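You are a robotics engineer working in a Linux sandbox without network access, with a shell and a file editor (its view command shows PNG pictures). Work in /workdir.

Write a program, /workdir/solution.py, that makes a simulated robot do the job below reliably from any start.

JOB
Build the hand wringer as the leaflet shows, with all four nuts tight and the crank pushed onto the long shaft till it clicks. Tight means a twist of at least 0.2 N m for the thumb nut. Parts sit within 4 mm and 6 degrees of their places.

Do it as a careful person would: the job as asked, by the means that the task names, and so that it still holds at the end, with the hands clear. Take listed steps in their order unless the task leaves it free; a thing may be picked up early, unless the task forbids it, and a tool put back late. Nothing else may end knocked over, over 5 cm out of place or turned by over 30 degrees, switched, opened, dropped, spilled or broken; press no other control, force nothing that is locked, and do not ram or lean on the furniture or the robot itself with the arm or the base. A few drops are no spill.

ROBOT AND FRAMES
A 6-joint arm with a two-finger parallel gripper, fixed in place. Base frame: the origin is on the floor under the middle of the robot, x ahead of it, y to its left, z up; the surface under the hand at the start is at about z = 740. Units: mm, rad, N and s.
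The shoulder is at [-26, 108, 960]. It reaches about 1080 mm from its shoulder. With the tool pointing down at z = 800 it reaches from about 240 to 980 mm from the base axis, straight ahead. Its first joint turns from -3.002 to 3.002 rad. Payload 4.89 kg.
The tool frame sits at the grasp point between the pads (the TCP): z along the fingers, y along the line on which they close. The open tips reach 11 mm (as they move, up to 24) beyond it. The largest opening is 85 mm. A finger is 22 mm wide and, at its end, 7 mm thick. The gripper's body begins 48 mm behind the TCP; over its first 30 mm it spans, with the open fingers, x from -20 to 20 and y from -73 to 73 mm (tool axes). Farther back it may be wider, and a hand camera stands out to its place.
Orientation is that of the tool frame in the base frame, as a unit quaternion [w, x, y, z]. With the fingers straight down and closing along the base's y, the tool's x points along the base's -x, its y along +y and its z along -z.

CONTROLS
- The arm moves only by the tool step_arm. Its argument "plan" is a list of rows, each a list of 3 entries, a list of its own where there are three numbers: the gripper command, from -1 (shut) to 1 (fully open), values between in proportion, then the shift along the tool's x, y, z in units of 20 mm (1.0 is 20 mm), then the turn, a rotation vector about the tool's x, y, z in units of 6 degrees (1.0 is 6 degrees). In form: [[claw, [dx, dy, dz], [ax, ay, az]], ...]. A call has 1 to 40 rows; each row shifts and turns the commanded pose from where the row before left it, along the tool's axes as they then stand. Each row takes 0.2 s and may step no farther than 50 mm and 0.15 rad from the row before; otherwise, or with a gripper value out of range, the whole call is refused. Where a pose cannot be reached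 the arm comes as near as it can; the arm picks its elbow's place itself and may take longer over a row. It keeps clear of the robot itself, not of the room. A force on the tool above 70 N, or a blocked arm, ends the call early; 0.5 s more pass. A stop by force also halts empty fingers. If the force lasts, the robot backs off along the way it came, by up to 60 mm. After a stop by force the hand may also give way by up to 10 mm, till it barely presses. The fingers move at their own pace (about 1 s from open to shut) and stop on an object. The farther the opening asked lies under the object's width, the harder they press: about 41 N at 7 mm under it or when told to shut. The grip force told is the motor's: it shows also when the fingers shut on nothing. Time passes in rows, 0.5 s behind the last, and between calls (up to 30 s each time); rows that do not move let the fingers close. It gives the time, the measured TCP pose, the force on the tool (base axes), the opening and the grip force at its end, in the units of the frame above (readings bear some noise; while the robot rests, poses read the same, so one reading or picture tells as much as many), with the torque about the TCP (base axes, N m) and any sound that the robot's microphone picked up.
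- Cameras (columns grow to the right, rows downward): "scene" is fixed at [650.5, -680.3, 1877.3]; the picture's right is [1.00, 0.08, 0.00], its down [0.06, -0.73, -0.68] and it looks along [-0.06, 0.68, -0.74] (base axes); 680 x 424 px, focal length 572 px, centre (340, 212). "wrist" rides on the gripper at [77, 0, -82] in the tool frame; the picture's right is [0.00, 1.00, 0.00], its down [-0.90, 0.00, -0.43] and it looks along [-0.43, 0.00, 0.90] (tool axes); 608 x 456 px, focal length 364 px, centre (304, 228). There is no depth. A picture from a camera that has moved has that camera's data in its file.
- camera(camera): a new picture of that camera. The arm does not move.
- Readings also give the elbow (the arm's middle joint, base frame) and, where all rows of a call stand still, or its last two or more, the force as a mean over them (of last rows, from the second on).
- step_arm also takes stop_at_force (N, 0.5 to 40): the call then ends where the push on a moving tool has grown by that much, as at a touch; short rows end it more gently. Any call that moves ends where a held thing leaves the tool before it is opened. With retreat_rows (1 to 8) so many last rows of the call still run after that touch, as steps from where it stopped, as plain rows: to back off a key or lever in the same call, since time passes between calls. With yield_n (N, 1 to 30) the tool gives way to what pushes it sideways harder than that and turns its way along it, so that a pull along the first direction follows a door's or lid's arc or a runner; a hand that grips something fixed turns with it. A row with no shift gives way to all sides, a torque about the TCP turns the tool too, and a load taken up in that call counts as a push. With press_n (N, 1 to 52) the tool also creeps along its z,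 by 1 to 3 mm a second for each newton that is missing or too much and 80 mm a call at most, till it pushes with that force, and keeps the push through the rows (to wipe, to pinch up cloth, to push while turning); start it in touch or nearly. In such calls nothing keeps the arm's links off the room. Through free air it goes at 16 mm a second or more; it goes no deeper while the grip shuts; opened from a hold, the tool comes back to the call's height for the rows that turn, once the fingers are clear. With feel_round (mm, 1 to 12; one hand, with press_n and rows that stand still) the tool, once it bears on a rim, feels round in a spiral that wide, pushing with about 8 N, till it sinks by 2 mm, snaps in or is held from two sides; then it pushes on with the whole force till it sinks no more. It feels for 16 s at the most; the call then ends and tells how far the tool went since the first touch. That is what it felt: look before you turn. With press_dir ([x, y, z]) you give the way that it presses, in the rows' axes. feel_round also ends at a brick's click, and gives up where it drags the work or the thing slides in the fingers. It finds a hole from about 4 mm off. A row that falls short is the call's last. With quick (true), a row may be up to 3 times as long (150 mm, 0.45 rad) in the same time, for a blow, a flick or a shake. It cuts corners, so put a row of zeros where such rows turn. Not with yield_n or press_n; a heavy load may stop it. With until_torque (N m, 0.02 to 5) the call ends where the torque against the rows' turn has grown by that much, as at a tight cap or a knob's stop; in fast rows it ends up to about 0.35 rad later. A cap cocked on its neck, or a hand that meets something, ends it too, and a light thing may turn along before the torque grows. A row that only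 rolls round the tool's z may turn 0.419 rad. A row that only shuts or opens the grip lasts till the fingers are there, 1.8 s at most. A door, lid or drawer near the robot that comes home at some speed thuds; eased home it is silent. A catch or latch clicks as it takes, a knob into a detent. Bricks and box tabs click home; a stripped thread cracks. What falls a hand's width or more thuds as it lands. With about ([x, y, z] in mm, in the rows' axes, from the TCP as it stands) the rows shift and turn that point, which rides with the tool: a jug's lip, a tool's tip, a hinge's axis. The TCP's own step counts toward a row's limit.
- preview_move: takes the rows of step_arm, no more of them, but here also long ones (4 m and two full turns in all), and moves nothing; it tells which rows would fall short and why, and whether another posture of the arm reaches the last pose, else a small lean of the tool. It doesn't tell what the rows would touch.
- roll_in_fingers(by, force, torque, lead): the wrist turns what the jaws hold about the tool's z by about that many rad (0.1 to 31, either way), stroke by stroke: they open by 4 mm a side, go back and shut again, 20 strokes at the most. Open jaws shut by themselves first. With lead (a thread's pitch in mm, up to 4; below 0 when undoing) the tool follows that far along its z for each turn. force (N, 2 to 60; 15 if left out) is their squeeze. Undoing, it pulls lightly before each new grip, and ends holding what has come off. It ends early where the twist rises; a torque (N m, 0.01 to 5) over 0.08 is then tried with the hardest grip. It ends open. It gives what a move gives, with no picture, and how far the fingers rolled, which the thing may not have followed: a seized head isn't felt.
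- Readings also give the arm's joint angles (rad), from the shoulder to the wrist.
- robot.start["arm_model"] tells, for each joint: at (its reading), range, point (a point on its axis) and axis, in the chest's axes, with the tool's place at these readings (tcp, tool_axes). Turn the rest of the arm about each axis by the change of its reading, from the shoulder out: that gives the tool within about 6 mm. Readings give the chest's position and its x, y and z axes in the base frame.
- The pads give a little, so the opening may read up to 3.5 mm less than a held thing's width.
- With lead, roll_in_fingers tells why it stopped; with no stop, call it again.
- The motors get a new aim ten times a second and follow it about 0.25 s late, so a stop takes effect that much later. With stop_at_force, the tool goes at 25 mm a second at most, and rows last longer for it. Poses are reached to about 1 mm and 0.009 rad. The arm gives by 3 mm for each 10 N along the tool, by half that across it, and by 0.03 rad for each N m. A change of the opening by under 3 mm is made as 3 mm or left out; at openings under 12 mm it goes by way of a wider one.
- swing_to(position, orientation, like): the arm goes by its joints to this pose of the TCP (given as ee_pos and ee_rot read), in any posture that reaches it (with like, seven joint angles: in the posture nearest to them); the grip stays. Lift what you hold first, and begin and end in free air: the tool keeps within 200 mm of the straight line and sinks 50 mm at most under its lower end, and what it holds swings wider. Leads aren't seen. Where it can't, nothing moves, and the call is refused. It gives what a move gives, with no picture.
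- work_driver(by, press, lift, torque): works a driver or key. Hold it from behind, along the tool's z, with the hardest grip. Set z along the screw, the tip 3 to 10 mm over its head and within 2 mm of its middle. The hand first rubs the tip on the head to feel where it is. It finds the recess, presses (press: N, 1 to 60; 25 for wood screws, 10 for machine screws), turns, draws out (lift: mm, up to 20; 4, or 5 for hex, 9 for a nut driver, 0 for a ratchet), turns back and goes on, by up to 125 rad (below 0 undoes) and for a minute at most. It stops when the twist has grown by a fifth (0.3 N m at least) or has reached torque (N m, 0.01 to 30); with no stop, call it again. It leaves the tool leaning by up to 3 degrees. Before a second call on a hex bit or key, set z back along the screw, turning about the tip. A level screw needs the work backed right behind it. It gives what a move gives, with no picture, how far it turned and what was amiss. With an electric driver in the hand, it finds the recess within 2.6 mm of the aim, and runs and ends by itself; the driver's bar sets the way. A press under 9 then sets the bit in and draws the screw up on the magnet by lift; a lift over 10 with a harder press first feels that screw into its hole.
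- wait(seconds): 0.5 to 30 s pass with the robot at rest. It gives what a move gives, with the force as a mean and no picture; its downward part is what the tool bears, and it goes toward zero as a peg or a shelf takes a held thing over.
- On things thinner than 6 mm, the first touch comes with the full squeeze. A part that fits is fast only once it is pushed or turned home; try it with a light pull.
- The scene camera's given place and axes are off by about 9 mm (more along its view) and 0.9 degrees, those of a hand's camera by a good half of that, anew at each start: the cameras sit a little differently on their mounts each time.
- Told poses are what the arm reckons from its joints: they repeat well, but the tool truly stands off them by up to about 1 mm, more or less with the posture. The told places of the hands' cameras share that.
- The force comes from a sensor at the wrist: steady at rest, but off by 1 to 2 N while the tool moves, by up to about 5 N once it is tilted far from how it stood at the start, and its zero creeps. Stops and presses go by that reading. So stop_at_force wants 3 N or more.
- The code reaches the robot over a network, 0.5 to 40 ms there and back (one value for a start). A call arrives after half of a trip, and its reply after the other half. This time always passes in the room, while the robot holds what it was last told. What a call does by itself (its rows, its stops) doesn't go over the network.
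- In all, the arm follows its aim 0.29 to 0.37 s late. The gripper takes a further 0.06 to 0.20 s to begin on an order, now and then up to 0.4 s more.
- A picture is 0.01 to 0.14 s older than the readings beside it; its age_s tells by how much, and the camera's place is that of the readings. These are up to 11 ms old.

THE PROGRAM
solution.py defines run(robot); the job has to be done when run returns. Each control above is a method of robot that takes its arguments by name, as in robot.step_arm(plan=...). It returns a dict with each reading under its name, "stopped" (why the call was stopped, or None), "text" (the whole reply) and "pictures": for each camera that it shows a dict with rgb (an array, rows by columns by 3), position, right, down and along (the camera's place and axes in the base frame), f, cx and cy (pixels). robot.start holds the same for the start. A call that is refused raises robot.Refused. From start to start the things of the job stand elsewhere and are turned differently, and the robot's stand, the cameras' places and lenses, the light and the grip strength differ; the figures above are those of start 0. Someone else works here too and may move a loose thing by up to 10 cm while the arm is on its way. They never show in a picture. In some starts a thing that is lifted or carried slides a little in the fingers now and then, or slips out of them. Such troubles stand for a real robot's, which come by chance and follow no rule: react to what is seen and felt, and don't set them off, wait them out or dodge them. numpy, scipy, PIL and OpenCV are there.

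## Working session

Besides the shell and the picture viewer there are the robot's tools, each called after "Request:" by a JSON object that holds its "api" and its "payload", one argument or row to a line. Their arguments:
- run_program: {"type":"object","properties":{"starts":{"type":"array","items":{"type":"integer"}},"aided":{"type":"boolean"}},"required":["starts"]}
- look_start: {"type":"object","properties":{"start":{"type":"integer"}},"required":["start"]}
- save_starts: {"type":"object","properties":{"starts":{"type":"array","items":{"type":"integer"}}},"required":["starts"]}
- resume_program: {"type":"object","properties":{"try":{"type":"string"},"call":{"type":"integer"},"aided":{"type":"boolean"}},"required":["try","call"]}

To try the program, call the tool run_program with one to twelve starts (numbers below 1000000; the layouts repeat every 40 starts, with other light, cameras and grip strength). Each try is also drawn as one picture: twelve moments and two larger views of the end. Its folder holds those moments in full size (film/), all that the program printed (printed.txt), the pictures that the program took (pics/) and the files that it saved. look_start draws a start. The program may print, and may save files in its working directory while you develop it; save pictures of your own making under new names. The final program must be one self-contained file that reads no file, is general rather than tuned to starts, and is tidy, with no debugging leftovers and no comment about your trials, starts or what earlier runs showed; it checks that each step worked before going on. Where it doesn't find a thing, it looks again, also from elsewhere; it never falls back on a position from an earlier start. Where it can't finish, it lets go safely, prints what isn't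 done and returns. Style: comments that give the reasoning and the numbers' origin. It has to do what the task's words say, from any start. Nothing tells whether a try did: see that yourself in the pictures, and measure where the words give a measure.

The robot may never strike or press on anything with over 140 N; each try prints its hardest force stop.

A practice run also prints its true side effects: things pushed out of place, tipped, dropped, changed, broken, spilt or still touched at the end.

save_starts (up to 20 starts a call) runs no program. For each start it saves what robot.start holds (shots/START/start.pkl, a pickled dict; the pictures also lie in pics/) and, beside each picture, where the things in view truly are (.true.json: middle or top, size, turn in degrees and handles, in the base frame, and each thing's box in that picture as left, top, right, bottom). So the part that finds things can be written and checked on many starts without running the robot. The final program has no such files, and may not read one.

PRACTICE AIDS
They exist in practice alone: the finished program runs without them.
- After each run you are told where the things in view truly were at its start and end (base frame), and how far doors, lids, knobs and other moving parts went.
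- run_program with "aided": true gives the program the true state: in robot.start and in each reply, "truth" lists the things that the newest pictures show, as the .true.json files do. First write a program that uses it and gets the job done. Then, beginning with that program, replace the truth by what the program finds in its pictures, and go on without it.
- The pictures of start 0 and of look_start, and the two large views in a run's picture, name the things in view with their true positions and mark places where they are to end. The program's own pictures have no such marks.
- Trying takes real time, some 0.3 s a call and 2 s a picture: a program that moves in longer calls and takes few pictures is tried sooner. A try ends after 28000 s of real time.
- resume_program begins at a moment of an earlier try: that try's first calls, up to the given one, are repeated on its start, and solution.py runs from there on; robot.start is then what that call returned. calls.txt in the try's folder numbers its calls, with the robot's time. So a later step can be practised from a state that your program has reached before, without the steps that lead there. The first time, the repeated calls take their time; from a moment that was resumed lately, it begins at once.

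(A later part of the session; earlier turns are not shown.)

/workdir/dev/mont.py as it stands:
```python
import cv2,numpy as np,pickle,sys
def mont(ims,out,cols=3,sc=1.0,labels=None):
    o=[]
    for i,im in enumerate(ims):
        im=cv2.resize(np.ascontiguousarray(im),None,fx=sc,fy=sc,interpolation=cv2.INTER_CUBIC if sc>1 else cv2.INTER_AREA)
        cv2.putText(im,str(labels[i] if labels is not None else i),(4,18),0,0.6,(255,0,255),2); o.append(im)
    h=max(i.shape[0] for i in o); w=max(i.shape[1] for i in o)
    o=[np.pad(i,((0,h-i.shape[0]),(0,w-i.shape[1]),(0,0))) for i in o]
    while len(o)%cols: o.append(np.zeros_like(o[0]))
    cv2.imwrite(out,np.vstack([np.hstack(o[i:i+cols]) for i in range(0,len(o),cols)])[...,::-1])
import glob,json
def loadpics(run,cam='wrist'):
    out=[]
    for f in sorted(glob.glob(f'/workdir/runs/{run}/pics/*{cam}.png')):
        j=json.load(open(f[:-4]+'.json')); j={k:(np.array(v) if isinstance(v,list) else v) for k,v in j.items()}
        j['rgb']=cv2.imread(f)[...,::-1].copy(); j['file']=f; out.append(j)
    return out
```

```bash
cd /workdir && cat src/90_build* src/99_run*; cat dev/run_dev.py dev/full.py dev/lib.py dev/sub.py
```

```text
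# --------------------------------------------------------------------------------------------
# Building
# --------------------------------------------------------------------------------------------

TIGHT = 0.35  # N m: well over the task's 0.2, and under the 0.5 at which the pads slip


class Slide:
    """The straight way of a held part onto its seat."""

    def __init__(self, arm, seated, axis, part):
        """seated: the tool's pose at its end. part: the part as it will sit there."""
        self.arm, self.seated, self.axis, self.part = arm, seated, axis, part

    def at(self, height):
        return up(self.seated, height, self.axis)

    @property
    def height(self):
        return (self.arm.T[:3, 3] - self.seated[:3, 3]) @ self.axis

    def wiggle(self, radius):
        """Leans on what is in the way with some 6 N and circles, so that the part can slip in."""
        pressed, middle, poses = self.at(self.height - 2), self.part.middle, []
        circle = np.tile(ring((0, 0, 0), self.axis, radius, 8), (3, 1))
        for t, offset in zip(np.linspace(0, 1, len(circle)), circle):
            # The turn is out of step with the circle and moves the part's ends half as far.
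            angle = 0.5 * radius / self.part.model.size * np.sin(4.2 * np.pi * t)
            growth = 0.4 + 0.6 * t
            poses.append(shift(middle + growth * offset) @ turn(self.axis * growth * angle)
                         @ shift(-middle) @ pressed)
        self.arm.follow(poses + [pressed] * 2)

    def work_down(self, height, beyond=0.0):
        """Lowers the part gently to a height. Returns whether it got there."""
        for radius in (1.8, 2.4, 3.5, None):
            self.arm.line(self.at(height - beyond), step=1, stop_at_force=7)
            if self.height < height + 2:
                return True
            if radius:
                self.wiggle(radius)
        return False

    def lower(self, ledges, lowest):
        """Brings the part down, slowly wherever it may catch. Returns whether it got down."""
        for ledge in ledges + [lowest]:
            if self.height > ledge + 9:
                self.arm.line(self.at(ledge + (3 if ledge else 8)), step=5, stop_at_force=10)
            if not self.work_down(max(ledge - 4, lowest), 0 if ledge else 3):
                return False
        return True

    def settle(self):
        """The pan may have come down on a rib. So it is moved to and fro till it meets the ribs,
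        which it does once it has dropped in: pushed by the loose fingers across the wall that
        they straddle, then drawn along that wall."""
        arm, loose, across = self.arm, self.arm.opening, self.seated[:3, 1]
        for direction, opening in ((across, loose), (np.cross(Z, across), 0)):
            start, slack = arm.aim, max(opening - PAN_WALL, 0) / 2
            for way in (direction, -direction):
                arm.set_opening(opening)
                arm.line(shift(way * (slack + 7)) @ start, step=1.5, stop_at_force=5)
                reached = way @ (arm.T - start)[:3, 3]
                arm.line(shift(way * (reached - slack - PAN_PLAY)) @ start)
                arm.set_opening(loose)

    def click_home(self):
        """Works the crank onto its shaft and pushes, 10 N harder each time, till it clicks."""
        self.arm.heard = ""
        if not self.lower([BORE_DEPTH], BORE_DEPTH - 9):
            return False
        for _ in range(4):  # beyond 40 N the hub slides in the fingers
            self.arm.line(self.at(min(self.height, 0) - 18), step=1, stop_at_force=10)
            if "snap" in self.arm.heard or "click" in self.arm.heard:
                self.arm.line(self.at(self.height - 1.5))  # a last 5 N, so that it is fully home
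                self.arm.line(self.at(self.height))
                return True
        return False


class Builder(Handler):
    tight = False  # whether all four nuts are

    # ---- putting a part in ----

    def marks_for(self, place, goal, tool):
        """What the part goes onto, and the tool's poses from which the camera sees that."""
        F = self.frame.T
        if place.kind == "pan" or place.kind in ROLLERS:  # ribs and grooves take up a millimetre
            return [], []
        if place.kind == "crank":
            return [Thing("shaft end", F @ shift((SHAFT_END, 0, LEVEL["crank"])))], []
        if place.kind == "buffer":
            marks = [min((thing for thing in self.things if thing.kind == "upper block"),
                         key=lambda thing: gap(thing.T, goal)[0])]
            nearest = 0
        else:
            holes = carry(goal, [centre for centre, _, _ in self.held.model.holes])
            tips = [tip for tip in carry(F, grid((-STUD_X, STUD_X), (-STUD_Y, STUD_Y), [STUD_TOP]))
                    if np.linalg.norm((holes - tip)[:, :2], axis=1).min() < 3]
            along = carry(inv(tool), tips)[:, 0]
            nearest = along.max()
            marks = [Thing("stud tip", pose(F[:3, :3], tip))
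                     for tip, x in zip(tips, along) if x > nearest - 5]
        # The tool stands aside along its x, which brings the nearest stud or pin out of the part's shade.
        wanted = {"top bar": 50, "buffer": 30, "nut": 35}.get(place.kind, 58)
        return marks, [tool @ shift(offset) for offset in (X * (nearest - wanted), Y * 24, -Y * 24)]

    def sight(self, place, goal):
        """Looks at the held part and its place in one picture, so that the arm's and the camera's
        errors cancel. Returns the way in."""
        axis = self.axis_of(place)
        tool = up(goal @ inv(self.in_hand), place.above, axis)
        marks, stands = self.marks_for(place, goal, tool)
        room = self.room().using(self.arm.width, self.held.model, self.in_hand)
        self.go(next((T for T in stands if room.is_clear(T, 6)), tool))
        view = self.picture()
        self.measure(view)
        hiding = [self.held] + ([self.frame] if place.kind == "buffer" else [])
        freedom = (2, 2, 2 * (place.kind == "crank"), 0, 0, 0)  # the roller has play along its axis
        fits = [(mark, *fit(mark.model, mark.T, [view], hiding, 2.0, freedom)) for mark in marks]
        offsets = [T[:3, 3] - mark.T[:3, 3] for mark, T, score in fits if score > 0.45]
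        offset = np.mean(offsets, 0) if offsets else np.zeros(3)
        seated = shift(offset) @ goal @ inv(self.in_hand)
        if not self.can_put(self.room().using(self.hold.width + 8), place, seated, leeway=3.5):
            raise Trouble(f"the {place.kind} has shifted too far in the fingers")
        return Slide(self.arm, seated, axis, Thing(place.kind, goal))

    def put_on(self, place, goal):
        """Brings the held part onto its seat, lets go and draws back. Returns the way it went."""
        arm = self.arm
        for _ in range(3):
            slide = self.sight(place, goal)
            arm.line(slide.at(place.above), step=10)
            try:
                if (slide.click_home() if place.kind == "crank"
                        else slide.lower(place.ledges, self.lowest(place, slide.seated))):
                    break
                arm.line(slide.at(place.above), step=5)
            except Slip:  # it may well have dropped into its place; the check will tell
                if place.kind == "crank":
                    raise
                break
        else:
            raise Trouble(f"the {place.name} does not go on")
        self.held.T = self.frame.T @ place.T if place.kind == "crank" else goal  # a crank swings down
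        self.let_go()
        if place.kind == "pan":
            slide.settle()
        arm.line(self.way_out(place, slide.seated), step=12)
        return slide

    def is_seated(self, place, thing, goal):
        """Finds a part that was put in, on its seat or stuck on the way there."""
        seat, views = up(goal, THREAD * (place.kind == "nut")), [self.picture()]
        for heading in (50, -50, None):
            heights = [0] if heading else np.arange(0, place.above - 10, 5)
            T, score = best_of(fit(thing.model, up(seat, height), views, self.others(thing), 2.0,
                                   (2, 2, 5, 0.03, 0.03, 0.03)) for height in heights)
            raised = (carry(T, thing.model.corners) - carry(seat, thing.model.corners))[:, 2]
            on_rib = place.kind == "pan" and max(raised.max(), np.ptp(raised)) > RIB_HEIGHT / 2
            # The task allows 4 mm and 6 degrees, and the frame is located to about 1 mm.
            if score > FOUND and np.all(np.less(gap(seat, T), (3, rad(4)))) and not on_rib:
                thing.T = goal
                return True
            if heading:
                views += self.look_at(seat[:3, 3], yaw_of(self.frame.T) + rad(90 + heading), 300)
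        if score < FOUND - 0.1:
            self.strike_off(thing)
            raise Trouble(f"the {place.name} is not at its place")
        thing.T = T
        return False

    def take_back(self, place, thing, slide):
        """Grips a part that has stuck and lifts it off again, if the fingers get at it."""
        arm, offset = self.arm, twist(slide.part.T, thing.T)[:3]
        offset[2] = max(offset[2], self.lowest(place, slide.seated))
        above = shift(offset * (1, 1, 0)) @ slide.at(place.above)
        arm.opening = self.hold.width + 10
        self.go(above)
        if arm.line(shift(offset) @ slide.seated, step=3, stop_at_force=8):
            self.shut_on(thing, self.hold)
        arm.line(above, step=5)

    def fill(self, place):
        """Fetches a part and puts it in its place, anew if it does not come down on its seat."""
        goal = self.fetch(place)
        thing = self.held
        for attempt in range(3):
            if self.held:
                slide = self.put_on(place, goal)
            # The crank has clicked; it is looked at when it has swung out.
            place.done = place.kind == "crank" or self.is_seated(place, thing, goal)
            if place.done or attempt == 2:  # then the parts that follow may still press it down
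                break
            self.take_back(place, thing, slide)
        thing.loose, place.thing = False, thing

    # ---- the nuts ----

    def stroke_for(self, place):
        """(the angle, the nut's pose at its start, the hold) of the longest stroke on a nut.

        The hand turns about the stud, so it may lean as the reach demands; roll_in_fingers could
        only turn about the tool's own axis.
        """
        room, seat = self.room(place.thing).using(36), self.frame.T @ place.T
        step, best = rad(5), (0, None, None)
        for lean in LEANS[abs(LEANS) < rad(31)]:
            hold = Hold(Z * 11, Y, 24.0, lean, spare=12)
            free = [all(room.is_clear(up(seat @ turn(-Z * i * step) @ hold.T, h), 1.5) for h in (0, 30))
                    for i in range(72)]
            for first in range(72):  # 285 degrees at most, which the wrist can turn without unwinding
                count = next((i for i in range(58) if not free[(first + i) % 72]), 58) - 1
                if count * step > best[0]:
                    best = count * step, seat @ turn(-Z * first * step), hold
            if best[0] > rad(90):
                break
        if best[0] < rad(20):
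            raise Trouble(f"the {place.name} cannot be turned")
        return best

    def screw(self, place, angle, firmly):
        """Turns a nut on by an angle, stroke by stroke. Returns the angle after which it was
        tight, or None."""
        arm, start = self.arm, place.turned
        span, seat, hold = self.stroke_for(place)
        if firmly and place.flats is not None:
            # The pads find a flat every 45 degrees. Begun on one, the hand's turn is the nut's.
            skip = (yaw_of(seat @ hold.T) - place.flats) % rad(45)
            if span - skip > rad(30):
                span, seat = span - skip, seat @ turn(-Z * skip)
        # A pure roll may be three times as fast as other rows. But the stop by torque comes late
        # in fast rows, and counts from the call's start; so a firm stroke is slow, and one call long.
        fast = 0.13 if hold.lean else 0.39
        step = 0.05 if firmly else fast
        strokes = int(np.ceil(angle / min(span, (Arm.MAX_ROWS - 4) * step)))

        def way(first, last, step):  # the buffers give by about a millimetre
            height = max(THREAD - PITCH * place.turned / (2 * np.pi), -1)
            return [up(seat @ turn(-Z * yaw) @ hold.T, height)
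                    for yaw in np.r_[spaced([first], [last], step)[:, 0], last]]

        arm.opening, grip = hold.opening, way(0, 0, step)[0]
        self.go(up(grip, 25))
        if not arm.line(grip, step=4, stop_at_force=8):
            arm.line(up(grip, 25))
            raise Trouble(f"the fingers do not get onto the {place.name}")
        for stroke in range(strokes):
            if stroke:
                arm.follow(way(angle / strokes, 0, fast))
            idle = arm.torque[2]
            arm.set_opening(0 if firmly else hold.width - 3)
            # Pads that shut beside a flat already twist the nut, one way or the other.
            before, twisted = arm.T, arm.torque[2] - idle
            arm.follow(way(0, angle / strokes, step), until_torque=max(TIGHT - twisted, 0.15))
            turned = -rotvec(arm.T @ inv(before))[2]
            place.turned += turned if turned > -0.2 else turned + 2 * np.pi
            # Weak pads may slip before the stop; the twist that they keep up then counts.
            tight = "torque" in (arm.stopped or "") or arm.torque[2] - idle > TIGHT - 0.05
            place.flats = yaw_of(arm.T) + rad(7) * tight  # less the pads' give
            gripped = abs(arm.width - hold.width) < 3
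            arm.set_opening(hold.opening)
            if tight or not gripped:
                break
        arm.line(up(arm.aim, 30))
        if not gripped:
            raise Trouble(f"the {place.name} is not felt between the fingers")
        return place.turned - start if tight else None

    def tighten(self, nuts):
        """Goes round crosswise, a good quarter turn at a time, until no nut gives any more: each
        one that is tightened presses the buffer together and so eases its neighbour."""
        firm_rounds = 0
        for _ in range(16):
            angles = [self.persist(self.screw, place, 1.75, True) for place in nuts]
            firm_rounds = 0 if None in angles else firm_rounds + 1
            self.tight = firm_rounds > 0
            if firm_rounds > 4 or (firm_rounds > 1 and max(angles) < rad(22)):
                return

    # ---- the crank ----

    def find_crank(self, place):
        """Looks at the crank on its shaft; returns its angle from hanging straight down."""
        F, crank, views = self.frame.T, place.thing, []
        seat = F @ place.T
        for heading in (160, 110, 210):
            views += self.look_at(carry(seat, X * 30), yaw_of(F) + rad(heading), 300)
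            T, score = best_of(fit(crank.model, seat @ turn(X * angle), views, self.others(crank), 4.0,
< truncated lines 291-297 >
...een on its shaft")

    def hang_crank(self, place):
        """The leaflet shows the crank hanging down, but friction stops its swing some degrees
        short. The half-open fingers lead its handle the rest of the way."""
        arm, angle = self.arm, self.find_crank(place)
        if abs(angle) < rad(3):
            return
        room = self.room(place.thing).using(45)
        handle = [carry(self.frame.T @ place.T @ turn(X * a), (HUB_LENGTH + 40, 0, -CRANK_THROW))
                  for a in spaced([angle], [0], 0.06)[:, 0]]
        for lean, side in itertools.product(LEANS[:7], (-1, 1)):
            hold = pose(self.frame.T[:3, :3], (0, 0, 0)) @ Hold(np.zeros(3), side * Y, 21, lean, -20).T
            way = [shift(point) @ hold for point in handle]
            if all(room.is_clear(T, 2) for T in way + [back(way[0], 50), back(way[-1], 50)]):
                arm.opening = 45
                self.go(back(way[0], 50))
                if arm.line(way[0], step=5, stop_at_force=6):
                    arm.set_opening(26)
                    arm.follow(way + way[-1:] * 2, stop_at_force=10)
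                    arm.set_opening(21.5)
                    arm.set_opening(45)
                arm.line(back(arm.aim, 50))
                if abs(self.find_crank(place)) > rad(4):
                    raise Trouble("the crank does not hang straight down")
                return

    # ---- the whole job ----

    def persist(self, step, *arguments):
        """Does a step; after trouble it frees the hand and tries again. A slip comes by chance
        and says little about the next attempt, so it counts half."""
        patience = 10
        while True:
            try:
                self.free_hand()
                return step(*arguments)
            except Trouble as trouble:
                patience -= 1 if isinstance(trouble, Slip) else 2
                if patience <= 0:
                    raise
                print(f"Trying again, since {trouble}.")

    def run_down(self, place):
        """Spins a nut down till it is a quarter turn short of the bar."""
        angle = 2 * np.pi * (THREAD / PITCH - 0.25)
        self.screw(place, max(angle - place.turned, 0.1), firmly=False)

    def build(self):
        self.persist(self.survey)
        nuts = [place for place in self.places if place.kind == "nut"]
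        for place in self.places:
            self.persist(self.fill, place)
            if place in nuts:
                self.persist(self.run_down, place)
            if place is nuts[-1]:
                self.tighten(nuts)
        self.persist(self.hang_crank, self.places[-1])

    def withdraw(self):
        """Lets go of what is held, on the table or else on what lies below, and takes the hand up."""
        arm = self.arm
        with contextlib.suppress(Trouble):
            self.free_hand()
        with contextlib.suppress(Trouble):
            if self.held:
                arm.line(up(arm.aim, self.table - arm.aim[2, 3]), step=3, stop_at_force=5)
                self.let_go()
                arm.line(back(arm.aim, 45))
            self.go(self.room().raised(arm.aim, self.table + STUD_TOP + 100))

    def undone(self):
        return ([f"the {place.name} is not in its place" for place in self.places if not place.done]
                + ["the nuts are not tight"] * (not self.tight))
def run(robot):
    builder = Builder(robot)
    try:
        builder.build()
    except Trouble as trouble:
        print(f"Stopping, since {trouble}.")
    builder.withdraw()
    undone = builder.undone()
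    print("Not done: " + "; ".join(undone) + "." if undone else "The wringer is built.")
import pickle,time,os
LOG=open('log.txt','w')
def log(*a,**k):
    print(*a,file=LOG,flush=True,**k)
np.set_printoptions(precision=2,suppress=True,linewidth=170)
class Spy:
    def __init__(s,r): s.r=r; s.start=r.start; s.Refused=r.Refused; s.n=0; s.pics=0; SPY.append(s)
    def __getattr__(s,name):
        f=getattr(s.r,name)
        def g(**k):
            o=f(**k); s.n+=1
            if name=='camera': s.pics+=1; log(f'#{s.n} camera {s.pics}'); return o
            kk={a:b for a,b in k.items() if a!='plan'}
            extra=[l for l in o['text'].split('\n') if not l.startswith(('clock','ee_','contact_force','torque:','grip_width','finger_force','joint','elbow','chest','mean force'))]
            extra=' | '.join(extra).replace('the force on the tool changed by as much as was asked; the commanded pose now lies on the row\'s line, as far along as the tool got','F')
            log(f'#{s.n} t{o["clock"]:.0f}',name[:4],len(k.get('plan',[])),kk or '',np.round(o['ee_pos'],1),'F',np.round(o.get('mean force') or o['contact_force'],1),'M',np.round(o['torque'],2),'w',o['grip_width'],o['finger_force'],extra,end=' ' if name=='step_arm' else '\n')
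            return o
        return g
_print=print
def print(*a,**k):
    if 'file' in k: return _print(*a,**k)
    log(*a)
    if not str(a[0]).startswith(' '): _print(f'[{SPY[0].n if SPY else 0}]',*a)
SPY=[]
def overlay(view,things,sc=1.5):
    im=cv2.resize(view.rgb,None,fx=sc,fy=sc,interpolation=cv2.INTER_CUBIC)
    for model,T,others in things:
        c=Contour(model,T,view,others,0.3)
        if len(c.place):
            for p,q in zip(c.pixels,c.pull(T,0.25)[1]):
                cv2.circle(im,tuple(np.round(((p+0.5)*sc-0.5)*16).astype(int)),12,(0,255,255) if q>0.4 else (255,0,255),-1,cv2.LINE_AA,4)
    return im
_fit=fit; _picture=Bench.picture; SHOT={}; FITS={}
def fit(model,T,views,others=(),*a,**k):
    T2,sc=_fit(model,T,views,others,*a,**k)
    if len(views)==1 and hasattr(views[0],'no'):
        n=views[0].no; [FITS.pop(k) for k in list(FITS) if k!=n]; name=[kk for kk,m in MODELS.items() if m is model]
        FITS.setdefault(n,[]).append((model,T2,[copy.copy(o) for o in others]))
        log('      fit',n,name,round(sc,2),'d',np.round(views[0].tool[:3,:3].T@(T2[:3,3]-T[:3,3]),2),np.round(np.degrees(views[0].tool[:3,:3].T@rotvec(T2@inv(T))),2))
        cv2.imwrite(f'fit{n:03d}.jpg',overlay(views[0],FITS[n])[...,::-1])
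    return T2,sc
def picture(self):
    v=_picture(self); v.no=self.robot.pics
    pickle.dump(dict(rgb=v.rgb,told=v.told,tool=v.tool,opening=v.opening,focal=v.focal,centre=v.centre,error=v.mount.error),open(f'v{self.robot.pics:03d}.pkl','wb'))
    return v
Bench.picture=picture
def save_state(b,name):
    places=b.places
    th=[(t.kind,t.T,t.loose) for t in b.things]
    pickle.dump(dict(n=b.robot.n,things=th,error=b.mount.error,table=b.table,off=b.off_table.data,lens=b.lens,K=b.arm.kinematics.__dict__,aim=b.arm.aim,opening=b.arm.opening,
       turned=[p.turned for p in places],places=[b.things.index(p.thing) if p.thing in b.things else None for p in places]),open(name,'wb'))
    log('STATE',name,'after call',b.robot.n)
def load_state(robot,path):
    d=pickle.load(open(path,'rb')); b=Builder.__new__(Builder); b.robot=robot
    a=Arm.__new__(Arm); a.robot=robot; a.kinematics=Kinematics.__new__(Kinematics); a.kinematics.__dict__.update(d['K']); a.read(robot.start); a.aim=d["aim"]; a.doubt=np.diag(Arm.NOISE**2)/6; a.opening=d['opening']; a.grasp=None; a.heard=''; b.arm=a
    b.mount=Mount(); b.mount.error=d['error']; b.table=d['table']; b.off_table=cKDTree(d['off']); b.lens=d['lens']; b.floor=None; b.held=b.in_hand=b.lost_at=None; b.failed=[]
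    b.things=[]
    for k,T,l in d['things']:
        t=Thing(k,T); t.loose=l; b.things.append(t)
    b.frame=[t for t in b.things if t.kind=='frame'][0]; places=leaflet_order()
    for p,i in zip(places,d['places']): p.thing=None if i is None else b.things[i]; p.done=i is not None
    for p,t in zip(places,d.get('turned',[])): p.turned=t
    b.places=places; robot.n=d['n']; return b
_read=Arm.read; _follow=Arm.follow
def follow(self,poses,**k):
    r=_follow(self,poses,**k); log('err',np.round(self.T[:3,3]-self.aim[:3,3],1),np.round(np.degrees(rotvec(self.T@inv(self.aim))),1)); return r
Arm.follow=follow

_fill=Builder.fill; _tighten=Builder.tighten
def fill(self,place):
    i=self.places.index(place)
    if not os.path.exists(f'state{i}.pkl'): save_state(self,f'state{i}.pkl')
    log('=====',place.name); return _fill(self,place)
def tighten(self,nuts):
    save_state(self,'state_tighten.pkl'); return _tighten(self,nuts)
Builder.fill=fill; Builder.tighten=tighten
_take=Builder.take
def take(self,thing,T,hold):
    log('  TAKE',thing.kind,np.round((inv(self.frame.T)@T)[:3,3]),'lean',round(np.degrees(hold.lean)),'across',hold.across,'cost',round(hold.cost,2))
    r=_take(self,thing,T,hold)
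    if not r: print('take failed',thing.kind)
    return r
Builder.take=take
_set_down=Builder.set_down
def set_down(self,spot):
    print('set down',self.held.kind,np.round((inv(self.frame.T)@spot)[:2,3])); return _set_down(self,spot)
Builder.set_down=set_down

_seated=Builder.is_seated; _best=best_of; LAST=[None]
def best_of(f):
    LAST[0]=_best(f); return LAST[0]
def is_seated(self,place,thing,goal):
    seat=up(goal,THREAD*(place.kind=='nut')); n=self.robot.pics
    try: r=_seated(self,place,thing,goal)
    finally:
        T,s=LAST[0]; log('   check',place.name,np.round(twist(seat,T)[:3],1),np.round(np.degrees(twist(seat,T)[3:]),1),round(s,2),'views',self.robot.pics-n)
    if not r: print('not seated',place.name,np.round(twist(seat,T)[:3],1),round(np.degrees(gap(seat,T)[1]),1),round(s,2))
    return r
Builder.is_seated=is_seated
_screw=Builder.screw
def screw(self,place,angle,firmly):
    r=_screw(self,place,angle,firmly); log('   screw',place.name,r and round(np.degrees(r)),round(place.turned/2/np.pi,2)); return r
Builder.screw=screw
_fc=Builder.find_crank
def find_crank(self,place):
    try: return _fc(self,place)
    finally:
        T,s=LAST[0]; seat=self.frame.T@place.T; print('crank',np.round((inv(seat)@T)[:3,3],1),round(np.degrees(rotvec(inv(seat)@T)[0]),1),round(s,2))
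Builder.find_crank=find_crank
_measure=Builder.measure
def measure(self,view):
    T0=self.held.T; _measure(self,view); T=self.held.T
    log('   MEASURE',self.held.kind,np.round(view.tool[:3,:3].T@(T[:3,3]-T0[:3,3]),1),np.round(np.degrees(view.tool[:3,:3].T@rotvec(T@inv(T0))),1),round(LAST[0][1],2))
Builder.measure=measure
_wiggle=Slide.wiggle
def wiggle(self,radius):
    log('   WIGGLE',self.part.kind,radius,round(self.height,1)); _wiggle(self,radius)
Slide.wiggle=wiggle
_fa=Bench.find_again
def find_again(self):
    m=self.missing(); old=list(self.things); n=self.robot.pics; _fa(self)
    new=[(t.kind,np.round((inv(self.frame.T)@t.T)[:3,3]).tolist(),round(np.degrees(np.arccos(min(t.T[2,2],1))))) for t in self.things if t not in old]
    print('looked for',m,'pics',n+1,self.robot.pics,'found',new,'missing',self.missing())
Bench.find_again=find_again
_run=run
def run(robot):
    import traceback
    t=time.process_time()
    try: _run(Spy(robot))
    except Exception: _print(traceback.format_exc()[-900:])
    _print('calls',SPY[0].n,'pics',SPY[0].pics,'cpu',round(time.process_time()-t))
import glob,pickle,sys,time,json
sys.path.insert(0,'/workdir/dev')
for f in sorted(glob.glob('/workdir/src/*.py')):
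    exec(compile(open(f).read(),f,'exec'))
from mont import mont
np.set_printoptions(precision=2,suppress=True,linewidth=170)
SURVEYS=[0,3,4,6,12,13,16,26,29,30,34,37]
def load_survey(s):
    d=pickle.load(open(f'/workdir/runs/010_start{s}/survey.pkl','rb'))
    mount=Mount(); vs=[]
    for v in d['views']:
        T=v['told']
        pic=dict(rgb=v['rgb'],right=T[:3,0],down=T[:3,1],along=T[:3,2],position=T[:3,3],f=None,cx=304,cy=228)
        st=pickle.load(open(f'/workdir/shots/{s}/start.pkl','rb')) if not vs else st
        w=st['pictures']['wrist']; pic.update(f=w['f'],cx=w['cx'],cy=w['cy'])
        vs.append(View(pic,mount,v['tool'],v['opening']))
    return d['F'],vs,mount,st
def truth(s):
    out={}
    for c in ('scene','wrist'):
        j=json.load(open(f'/workdir/shots/{s}/pics/000_{c}.true.json'))
        yield j
NAMES={'lower bearing block':'lower block','middle bearing block':'middle block','upper bearing block':'upper block','rubber buffer':'buffer','thumb nut':'nut','drip pan':'pan','wringer crank':'crank'}
def true_things(s):
    out=[]
    for j in truth(s):
        for t in j['things']:
            k=NAMES.get(t['name'],t['name'])
            if any(o[0]==k and np.linalg.norm(o[1]-t['centre'])<5 for o in out): continue
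            out.append((k,np.array(t['centre']),t['yaw']))
    return out
def true_pose(k,c,yaw):
    if k in BLOCKS: return flat(c[0],c[1],740,rad(yaw+90))
    if k in ROLLERS: return flat(c[0],c[1],768,rad(yaw+90))
    return flat(c[0],c[1],740,rad(yaw))
def scatter(groups,pairs,out,lim):
    cols=[(255,0,0),(0,160,0),(0,0,255),(200,140,0),(200,0,200),(0,170,170),(0,0,0),(130,130,130),(120,60,0),(255,120,120)]
    ims=[]
    for a,b in pairs:
        im=np.full((600,600,3),255,np.uint8)
        f=lambda x,y:(int((x-lim[a][0])/(lim[a][1]-lim[a][0])*600),int(600-(y-lim[b][0])/(lim[b][1]-lim[b][0])*600))
        for g in np.arange(-3,3.1,0.5):
            cv2.line(im,f(g,-9),f(g,9),(225,225,225) if g else (150,150,150)); cv2.line(im,f(-9,g),f(9,g),(225,225,225) if g else (150,150,150))
            cv2.putText(im,str(g),(f(g,0)[0],595),0,0.4,(0,0,0)); cv2.putText(im,str(g),(2,f(0,g)[1]),0,0.4,(0,0,0))
        for i,(k,r) in enumerate(groups.items()):
            cv2.putText(im,k,(470,15+14*i),0,0.45,cols[i%10])
            for p in r: cv2.circle(im,f(p[a],p[b]),2,cols[i%10],-1)
        ims.append(im)
    mont(ims,out,len(ims))
def overlay(view,things,sc=2,others=()):
    im=cv2.resize(view.rgb,None,fx=sc,fy=sc,interpolation=cv2.INTER_CUBIC)
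    for th in things:
        c=Contour(th.model,th.T,view,[o for o in others if o is not th],0.3)
        if len(c.place):
            sure=c.pull(th.T,0.25)[1]
            for p,q in zip(c.pixels,sure):
                cv2.circle(im,tuple(np.round(((p+0.5)*sc-0.5)*16).astype(int)),12,(0,255,255) if q>0.4 else (255,0,255),-1,cv2.LINE_AA,4)
    return im
def closeups():
    x,S=pickle.load(open('/workdir/dev/ba0.pkl','rb')); m=Mount(); m.error=shift(x[:3])@turn(x[3:6])
    nominal=None; vs=[]
    for p in S:
        v=View(p,m); v.tool=v.told@inv(NOMINAL); v.opening=85; vs.append(v)
    return vs,m
_st=pickle.load(open('/workdir/shots/5/start.pkl','rb')); _w,_x,_y,_z=_st['ee_rot']
NOMINAL=inv(pose(Rotation.from_quat([_x,_y,_z,_w]).as_matrix(),_st['ee_pos']))@View(_st['pictures']['wrist']).told
def load_view(run,n):
    d=pickle.load(open(f'/workdir/runs/{run}/v{n:03d}.pkl','rb')); T=d['told']; m=Mount(); m.error=d['error']
    pic=dict(rgb=d['rgb'],right=T[:3,0],down=T[:3,1],along=T[:3,2],position=T[:3,3],f=d['focal'],cx=d['centre'][0]+.5,cy=d['centre'][1]+.5)
    return View(pic,m,d['tool'],d['opening'])
def load_things(run,n):
    d=pickle.load(open(f'/workdir/runs/{run}/state{n}.pkl','rb')); return [Thing(k,T) for k,T,l in d['things']]
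def sub(path, old, new, count=1):
    s=open(path).read(); assert s.count(old)>=1, (path, old); open(path,'w').write(s.replace(old,new,count))
```

```bash
cd /workdir && sed -n 284,300p src/90_build.py; cat dev/t43.py; cat dev/probe.py | head -60; ls runs | tail -20; ls dev; grep -h "Trying\|looked for\|Stopping\|Not done\|built" runs/026_start{52,93,96,98}/printed.txt | cut -c1-220 | head -100
```

```text
    def find_crank(self, place):
        """Looks at the crank on its shaft; returns its angle from hanging straight down."""
        F, crank, views = self.frame.T, place.thing, []
        seat = F @ place.T
        for heading in (160, 110, 210):
            views += self.look_at(carry(seat, X * 30), yaw_of(F) + rad(heading), 300)
            T, score = best_of(fit(crank.model, seat @ turn(X * angle), views, self.others(crank), 4.0,
                                   (3, 2, 2, 0.2, 0.02, 0.02)) for angle in rad(np.arange(0, 360, 12)))
            if score > FOUND and gap(seat, T)[0] < 5:
                crank.T, angle = T, rotvec(inv(seat) @ T)[0]
                place.done = abs(angle) < rad(5)
                return angle
        place.done = False
        raise Trouble("the crank is not seen on its shaft")

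    def hang_crank(self, place):
        """The leaflet shows the crank hanging down, but friction stops its swing some degrees
from lib import *
import re
FLIP=up(turn(X*np.pi),16); ims=[]
for run in ('026_start52','026_start93','026_start96','026_start98'):
    L=open(f'/workdir/runs/{run}/log.txt').read()
    F=[t.T for t in load_things(run,0) if t.kind=='frame'][0]
    for m in re.finditer(r"looked for \['nut'\] pics (\d+) (\d+) found \[\('nut', \[([^]]*)\], (\d+)\)",L):
        a,b=int(m[1]),int(m[2]); p=np.array(eval(m[3])); T=flat(*carry(F,p)[:2],F[2,3],0)
        vs=[load_view(run,n) for n in range(a,b+2)]; out=[]
        for views in (vs[:-1],vs[-1:]):
            r=[best_of(fit(MODELS['nut'],shift(o)@P,views,(),3.0,axes=pose(P[:3,:3].T,(0,0,0))) for o in ((0,0,0),(2,2,0),(-2,-2,0))) for P in (T,T@FLIP)]
            out.append(f'up {r[0][1]:.2f} inv {r[1][1]:.2f}')
        print(len(ims),run,a,m[4],out)
        row=[]
        for v in (vs[1],vs[-1]):
            c=np.clip(v.project(carry(T,Z*8))[0].astype(int),50,(557,405)); row.append(cv2.resize(v.rgb[c[1]-50:c[1]+50,c[0]-50:c[0]+50],None,fx=2,fy=2,interpolation=cv2.INTER_CUBIC))
        ims.append(np.hstack(row))
mont(ims,'/workdir/view/a.png',4)
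# dev experiment: how thick are the arm's links?  creep each link towards a stud tip till it touches
PROBES=[('fore',(-140,0,0),(0,0,-1)),('fore',(-200,0,0),(0,0,-1)),('fore',(-60,0,0),(0,-1,-0.5)),('fore',(-20,0,0),(0,-1,-0.3)),('fore',(-60,0,0),(0,0,-1)),('fore',(-120,0,0),(0,-1,-0.5)),
   ('two',(0,0,0),(0,0,-1)),('two',(0,0,0),(-1,0,-0.3)),('two',(40,0,0),(0,0,-1)),('two',(50,0,0),(0,1,-0.5)),('two',(100,0,0),(0,1,-0.2)),('two',(100,0,0),(1,0,-0.1)),('two',(0,-60,0),(0,0,-1))]
NAME=['fore']
def frame_of(K,q):
    e,w,across,link=K.links(q); a=unit(w-e)
    if NAME[0]=='two': a=link; w=w+127*across
    return pose(np.c_[a,across,np.cross(a,across)],w)
def probe_plan(b,origin,d,g):
    K=b.arm.kinematics; F=b.frame.T; tips=carry(F,grid((-120,120),(-26,26),[208])); d=unit(np.array(d,float)); best=None
    rest=Room(K,b.others(b.frame),b.table).using(85); whole=b.room().using(85)
    for _ in range(250):
        tip=tips[g.integers(4)]; lean=rad(g.uniform(10,75) if NAME[0]=='fore' else g.uniform(-10,40)); q4=g.uniform(0.7,2.4); q5=g.uniform(-2,2); Ts=[]; x=np.array([np.arctan2(tip[1],tip[0]),0.7,1.2])
        for dist in (105,85,60,36):
            full=lambda x:np.r_[x,x[1]+x[2]+lean,q4,q5]
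            r=least_squares(lambda x:carry(frame_of(K,full(x)),np.array(origin)+d*dist)-tip,x); x=r.x
            T=K.tool_pose(full(x))
            if r.cost>0.1 or K.joints(T) is None: break
            Ts.append(T)
        if len(Ts)<4: continue
        L=frame_of(K,K.joints(Ts[2])); oth=[np.linalg.norm(carry(inv(L),t)-origin) for t in tips if np.linalg.norm(t-tip)>1]
        hand=np.c_[carry(Ts[3],whole.hand[:,:3]),whole.hand[:,3]]
        c=min(rest.clearance(Ts[3]),rest.clearance(Ts[0]),(whole.tree.query(hand[:,:3])[0]-hand[:,3]).min(),whole.clearance(Ts[0])+10)
        S=K.spheres(K.joints(Ts[2])); sp=np.sort(np.linalg.norm(S[:,None,:3]-tips[[np.linalg.norm(t-tip)>1 for t in tips]],axis=2).min(1))[0]
        s=min(c,20)+0.2*min(sp,90)
        if best is None or s>best[0]: best=(s,c,sp,Ts,tip)
    return best
def run(robot):
    robot=Spy(robot); b=Builder(robot); b.survey(); K=b.arm.kinematics; arm=b.arm; g=np.random.default_rng(0)
    tips=carry(b.frame.T,grid((-120,120),(-26,26),[208]))
    for name,origin,d in PROBES:
        NAME[0]=name; best=probe_plan(b,origin,d,g)
        if best is None or best[1]<5: print('no plan',origin,d,best and best[1]); continue
        s,c,sp,Ts,tip=best
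        try: b.go(Ts[0])
        except Trouble as e: print('go',e); continue
        arm.line(Ts[1],step=5); e0=twist(arm.aim,arm.T)[:3]
        way=[blend(Ts[1],Ts[2],t) for t in np.linspace(0,1,11)[1:]]+[blend(Ts[2],Ts[3],t) for t in np.linspace(0,1,11)[1:]]
        hit=False
        for T in way:
            ok=arm.follow([T,T]); miss=np.linalg.norm(twist(T,arm.T)[:3]-e0)
            if 'leant' in arm.text or not ok or miss>2.0: hit=True; break
        q=K.joints(arm.T,0.3); L=frame_of(K,q); loc=carry(inv(L),tips); i=np.argsort(np.linalg.norm(loc-origin,axis=1))[:3]
        print('probe',name,origin,d,'hit' if hit else 'free',round(miss,1),[l for l in arm.text.split('\n') if 'leant' in l],'tips',np.round(loc[i]).tolist(),'dist',np.round(np.linalg.norm(loc[i[0]]-origin),1),'link',np.round(L[:3,:3].T@K.links(q)[3],2))
        arm.line(Ts[1],step=3); arm.line(Ts[0],step=5)
    b.withdraw()
023_start56
023_start57
023_start58
023_start61
023_start62
023_start66
023_start69
023_start70
023_start76
023_start77
024_start5
025_start5
026_start101
026_start109
026_start110
026_start116
026_start52
026_start93
026_start96
026_start98
ba0.pkl
ba0.py
base.py
dry.py
exp1.py
exp2.py
exp3.py
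exp4.py
exp5.py
exp6.py
exp7.py
full.py
gain.py
holes.py
inhand.py
jit.py
lib.py
mklayouts.py
mkstates.py
mont.py
montage.py
probe.py
replay.py
run_dev.py
stat.py
stat2.py
stock0.pkl
stock12.pkl
stock13.pkl
stock16.pkl
stock26.pkl
stock29.pkl
stock3.pkl
stock30.pkl
stock34.pkl
stock37.pkl
stock4.pkl
stock6.pkl
sub.py
surv.py
survey_run.py
t1.py
t10.py
t11.py
t12.py
t13.py
t14.py
t15.py
t16.py
t17.py
t18.py
t19.py
t2.py
t20.py
t21.py
t22.py
t23.py
t24.py
t3.py
t30.py
t31.py
t32.py
t33.py
t34.py
t35.py
t36.py
t37.py
t38.py
t4.py
t40.py
t41.py
t42.py
t43.py
t5.py
t6.py
t7.py
t8.py
t9.py
top.py
tri.py
[213] Trying again, since the part has left the fingers.
[220] looked for ['upper block'] pics 36 38 found [('upper block', [116.0, -136.0, 0.0], 0)] missing []
[465] Trying again, since the part has left the fingers.
[472] looked for ['nut'] pics 63 65 found [('nut', [-78.0, -103.0, 0.0], 0)] missing []
[480] Trying again, since the part has left the fingers.
[487] looked for ['nut'] pics 67 69 found [('nut', [-212.0, -150.0, 0.0], 0)] missing []
[578] Trying again, since the front left nut is not felt between the fingers.
[584] Trying again, since the front left nut is not felt between the fingers.
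[590] Trying again, since the front left nut is not felt between the fingers.
[596] Trying again, since the front left nut is not felt between the fingers.
[602] Stopping, since the front left nut is not felt between the fingers.
[603] Not done: the crank is not in its place; the nuts are not tight.
[295] Trying again, since the part has left the fingers.
[302] looked for ['nut'] pics 52 54 found [('nut', [250.0, -126.0, 0.0], 0)] missing []
[359] Trying again, since the part has left the fingers.
[366] looked for ['nut'] pics 59 61 found [('nut', [228.0, 6.0, 0.0], 0)] missing []
[377] Trying again, since the nut has shifted too far in the fingers.
[439] Trying again, since the part has left the fingers.
[446] looked for ['nut'] pics 70 72 found [('nut', [243.0, -121.0, 0.0], 0)] missing []
[454] Trying again, since the part has left the fingers.
[461] looked for ['nut'] pics 74 76 found [('nut', [268.0, -79.0, 0.0], 0)] missing []
[518] Trying again, since the nut has shifted too far in the fingers.
[533] Trying again, since the part has left the fingers.
[540] looked for ['nut'] pics 84 86 found [('nut', [-19.0, -148.0, 16.0], 180)] missing []
[548] Trying again, since the fingers did not get hold of the nut.
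[554] looked for ['nut'] pics 88 90 found [('nut', [-10.0, -147.0, 0.0], 0)] missing []
[653] Trying again, since the front left nut is not felt between the fingers.
[659] Trying again, since the front left nut is not felt between the fingers.
[665] Trying again, since the front left nut is not felt between the fingers.
[671] Trying again, since the front left nut is not felt between the fingers.
[677] Stopping, since the front left nut is not felt between the fingers.
[678] Not done: the crank is not in its place; the nuts are not tight.
[40] looked for ['pan'] pics 12 14 found [('pan', [328.0, 47.0, 0.0], 0)] missing []
[101] Trying again, since the part has left the fingers.
[108] looked for ['lower block'] pics 22 24 found [('lower block', [-88.0, -205.0, 0.0], 0)] missing []
[172] Trying again, since the part has left the fingers.
[179] looked for ['middle block'] pics 35 37 found [('middle block', [-120.0, 103.0, 0.0], 0)] missing []
[225] Trying again, since the part has left the fingers.
[232] looked for ['upper block'] pics 45 47 found [('upper block', [-446.0, -78.0, 0.0], 0)] missing []
[264] Trying again, since the part has left the fingers.
[271] looked for ['upper block'] pics 52 54 found [('upper block', [-364.0, -156.0, 14.0], 91)] missing []
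[380] Trying again, since the part has left the fingers.
[387] looked for ['nut'] pics 72 74 found [('nut', [190.0, -114.0, 16.0], 180)] missing []
[395] Trying again, since the fingers did not get hold of the nut.
[401] looked for ['nut'] pics 76 78 found [('nut', [198.0, -112.0, 0.0], 0)] missing []
[455] Trying again, since the part has left the fingers.
[462] looked for ['nut'] pics 83 85 found [('nut', [205.0, -114.0, 0.0], 0)] missing []
[518] Trying again, since the nut has shifted too far in the fingers.
[534] Trying again, since the nut has shifted too far in the fingers.
[550] Trying again, since the nut has shifted too far in the fingers.
[566] Trying again, since the nut has shifted too far in the fingers.
[582] Stopping, since the nut has shifted too far in the fingers.
[585] Not done: the back right nut is not in its place; the front left nut is not in its place; the crank is not in its place; the nuts are not tight.
[190] Trying again, since the part has left the fingers.
[197] looked for ['upper block'] pics 33 35 found [('upper block', [115.0, -161.0, 10.0], 90)] missing []
[281] Trying again, since the part has left the fingers.
[288] looked for ['buffer'] pics 46 48 found [('buffer', [15.0, -191.0, 11.0], 90)] missing []
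[484] Trying again, since the buffer could not be taken.
[660] looked for ['buffer'] pics 102 104 found [('buffer', [18.0, -161.0, 11.0], 90)] missing []
[674] Trying again, since the buffer could not be taken.
[768] Trying again, since the part has left the fingers.
[775] looked for ['buffer'] pics 121 123 found [('buffer', [25.0, -140.0, 11.0], 90)] missing []
[798] Trying again, since the part has left the fingers.
[805] looked for ['buffer'] pics 127 129 found [('buffer', [-26.0, -191.0, 0.0], 0)] missing []
[834] Trying again, since the fingers did not get hold of the buffer.
[840] looked for ['buffer'] pics 136 138 found [('buffer', [85.0, 99.0, 0.0], 0)] missing []
[847] Trying again, since the part has left the fingers.
[854] looked for ['buffer'] pics 140 142 found [('buffer', [85.0, 99.0, 0.0], 0)] missing []
[1046] Trying again, since the part has left the fingers.
[1053] looked for ['nut'] pics 160 162 found [('nut', [132.0, 112.0, 16.0], 180)] missing []
[1077] Trying again, since the fingers did not get hold of the nut.
[1083] looked for ['nut'] pics 166 168 found [('nut', [194.0, -124.0, 0.0], 0)] missing []
[1090] Trying again, since the part has left the fingers.
[1097] looked for ['nut'] pics 170 172 found [('nut', [187.0, -119.0, 0.0], 0)] missing []
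[1407] The wringer is built.
```

```bash
cd /workdir && export OMP_NUM_THREADS=1 OPENBLAS_NUM_THREADS=1 && cd dev && time python t43.py
```

```text
0 026_start52 63 0 ['up 0.81 inv 0.61', 'up 0.72 inv 0.42']
1 026_start52 67 0 ['up 0.75 inv 0.67', 'up 0.67 inv 0.70']
2 026_start93 52 0 ['up 0.74 inv 0.71', 'up 0.64 inv 0.75']
3 026_start93 59 0 ['up 0.71 inv 0.73', 'up 0.66 inv 0.70']
4 026_start93 70 0 ['up 0.81 inv 0.59', 'up 0.81 inv 0.57']
5 026_start93 74 0 ['up 0.82 inv 0.62', 'up 0.78 inv 0.54']
6 026_start93 84 180 ['up 0.71 inv 0.76', 'up 0.65 inv 0.72']
7 026_start93 88 0 ['up 0.75 inv 0.70', 'up 0.66 inv 0.65']
8 026_start96 72 180 ['up 0.73 inv 0.76', 'up 0.69 inv 0.75']
9 026_start96 76 0 ['up 0.79 inv 0.77', 'up 0.70 inv 0.80']
10 026_start96 83 0 ['up 0.79 inv 0.76', 'up 0.60 inv 0.59']
11 026_start98 160 180 ['up 0.48 inv 0.65', 'up 0.67 inv 0.78']
12 026_start98 166 0 ['up 0.80 inv 0.77', 'up 0.67 inv 0.76']
13 026_start98 170 0 ['up 0.85 inv 0.61', 'up 0.83 inv 0.50']
real	0m4.279s
user	0m3.854s
sys	0m0.116s
```

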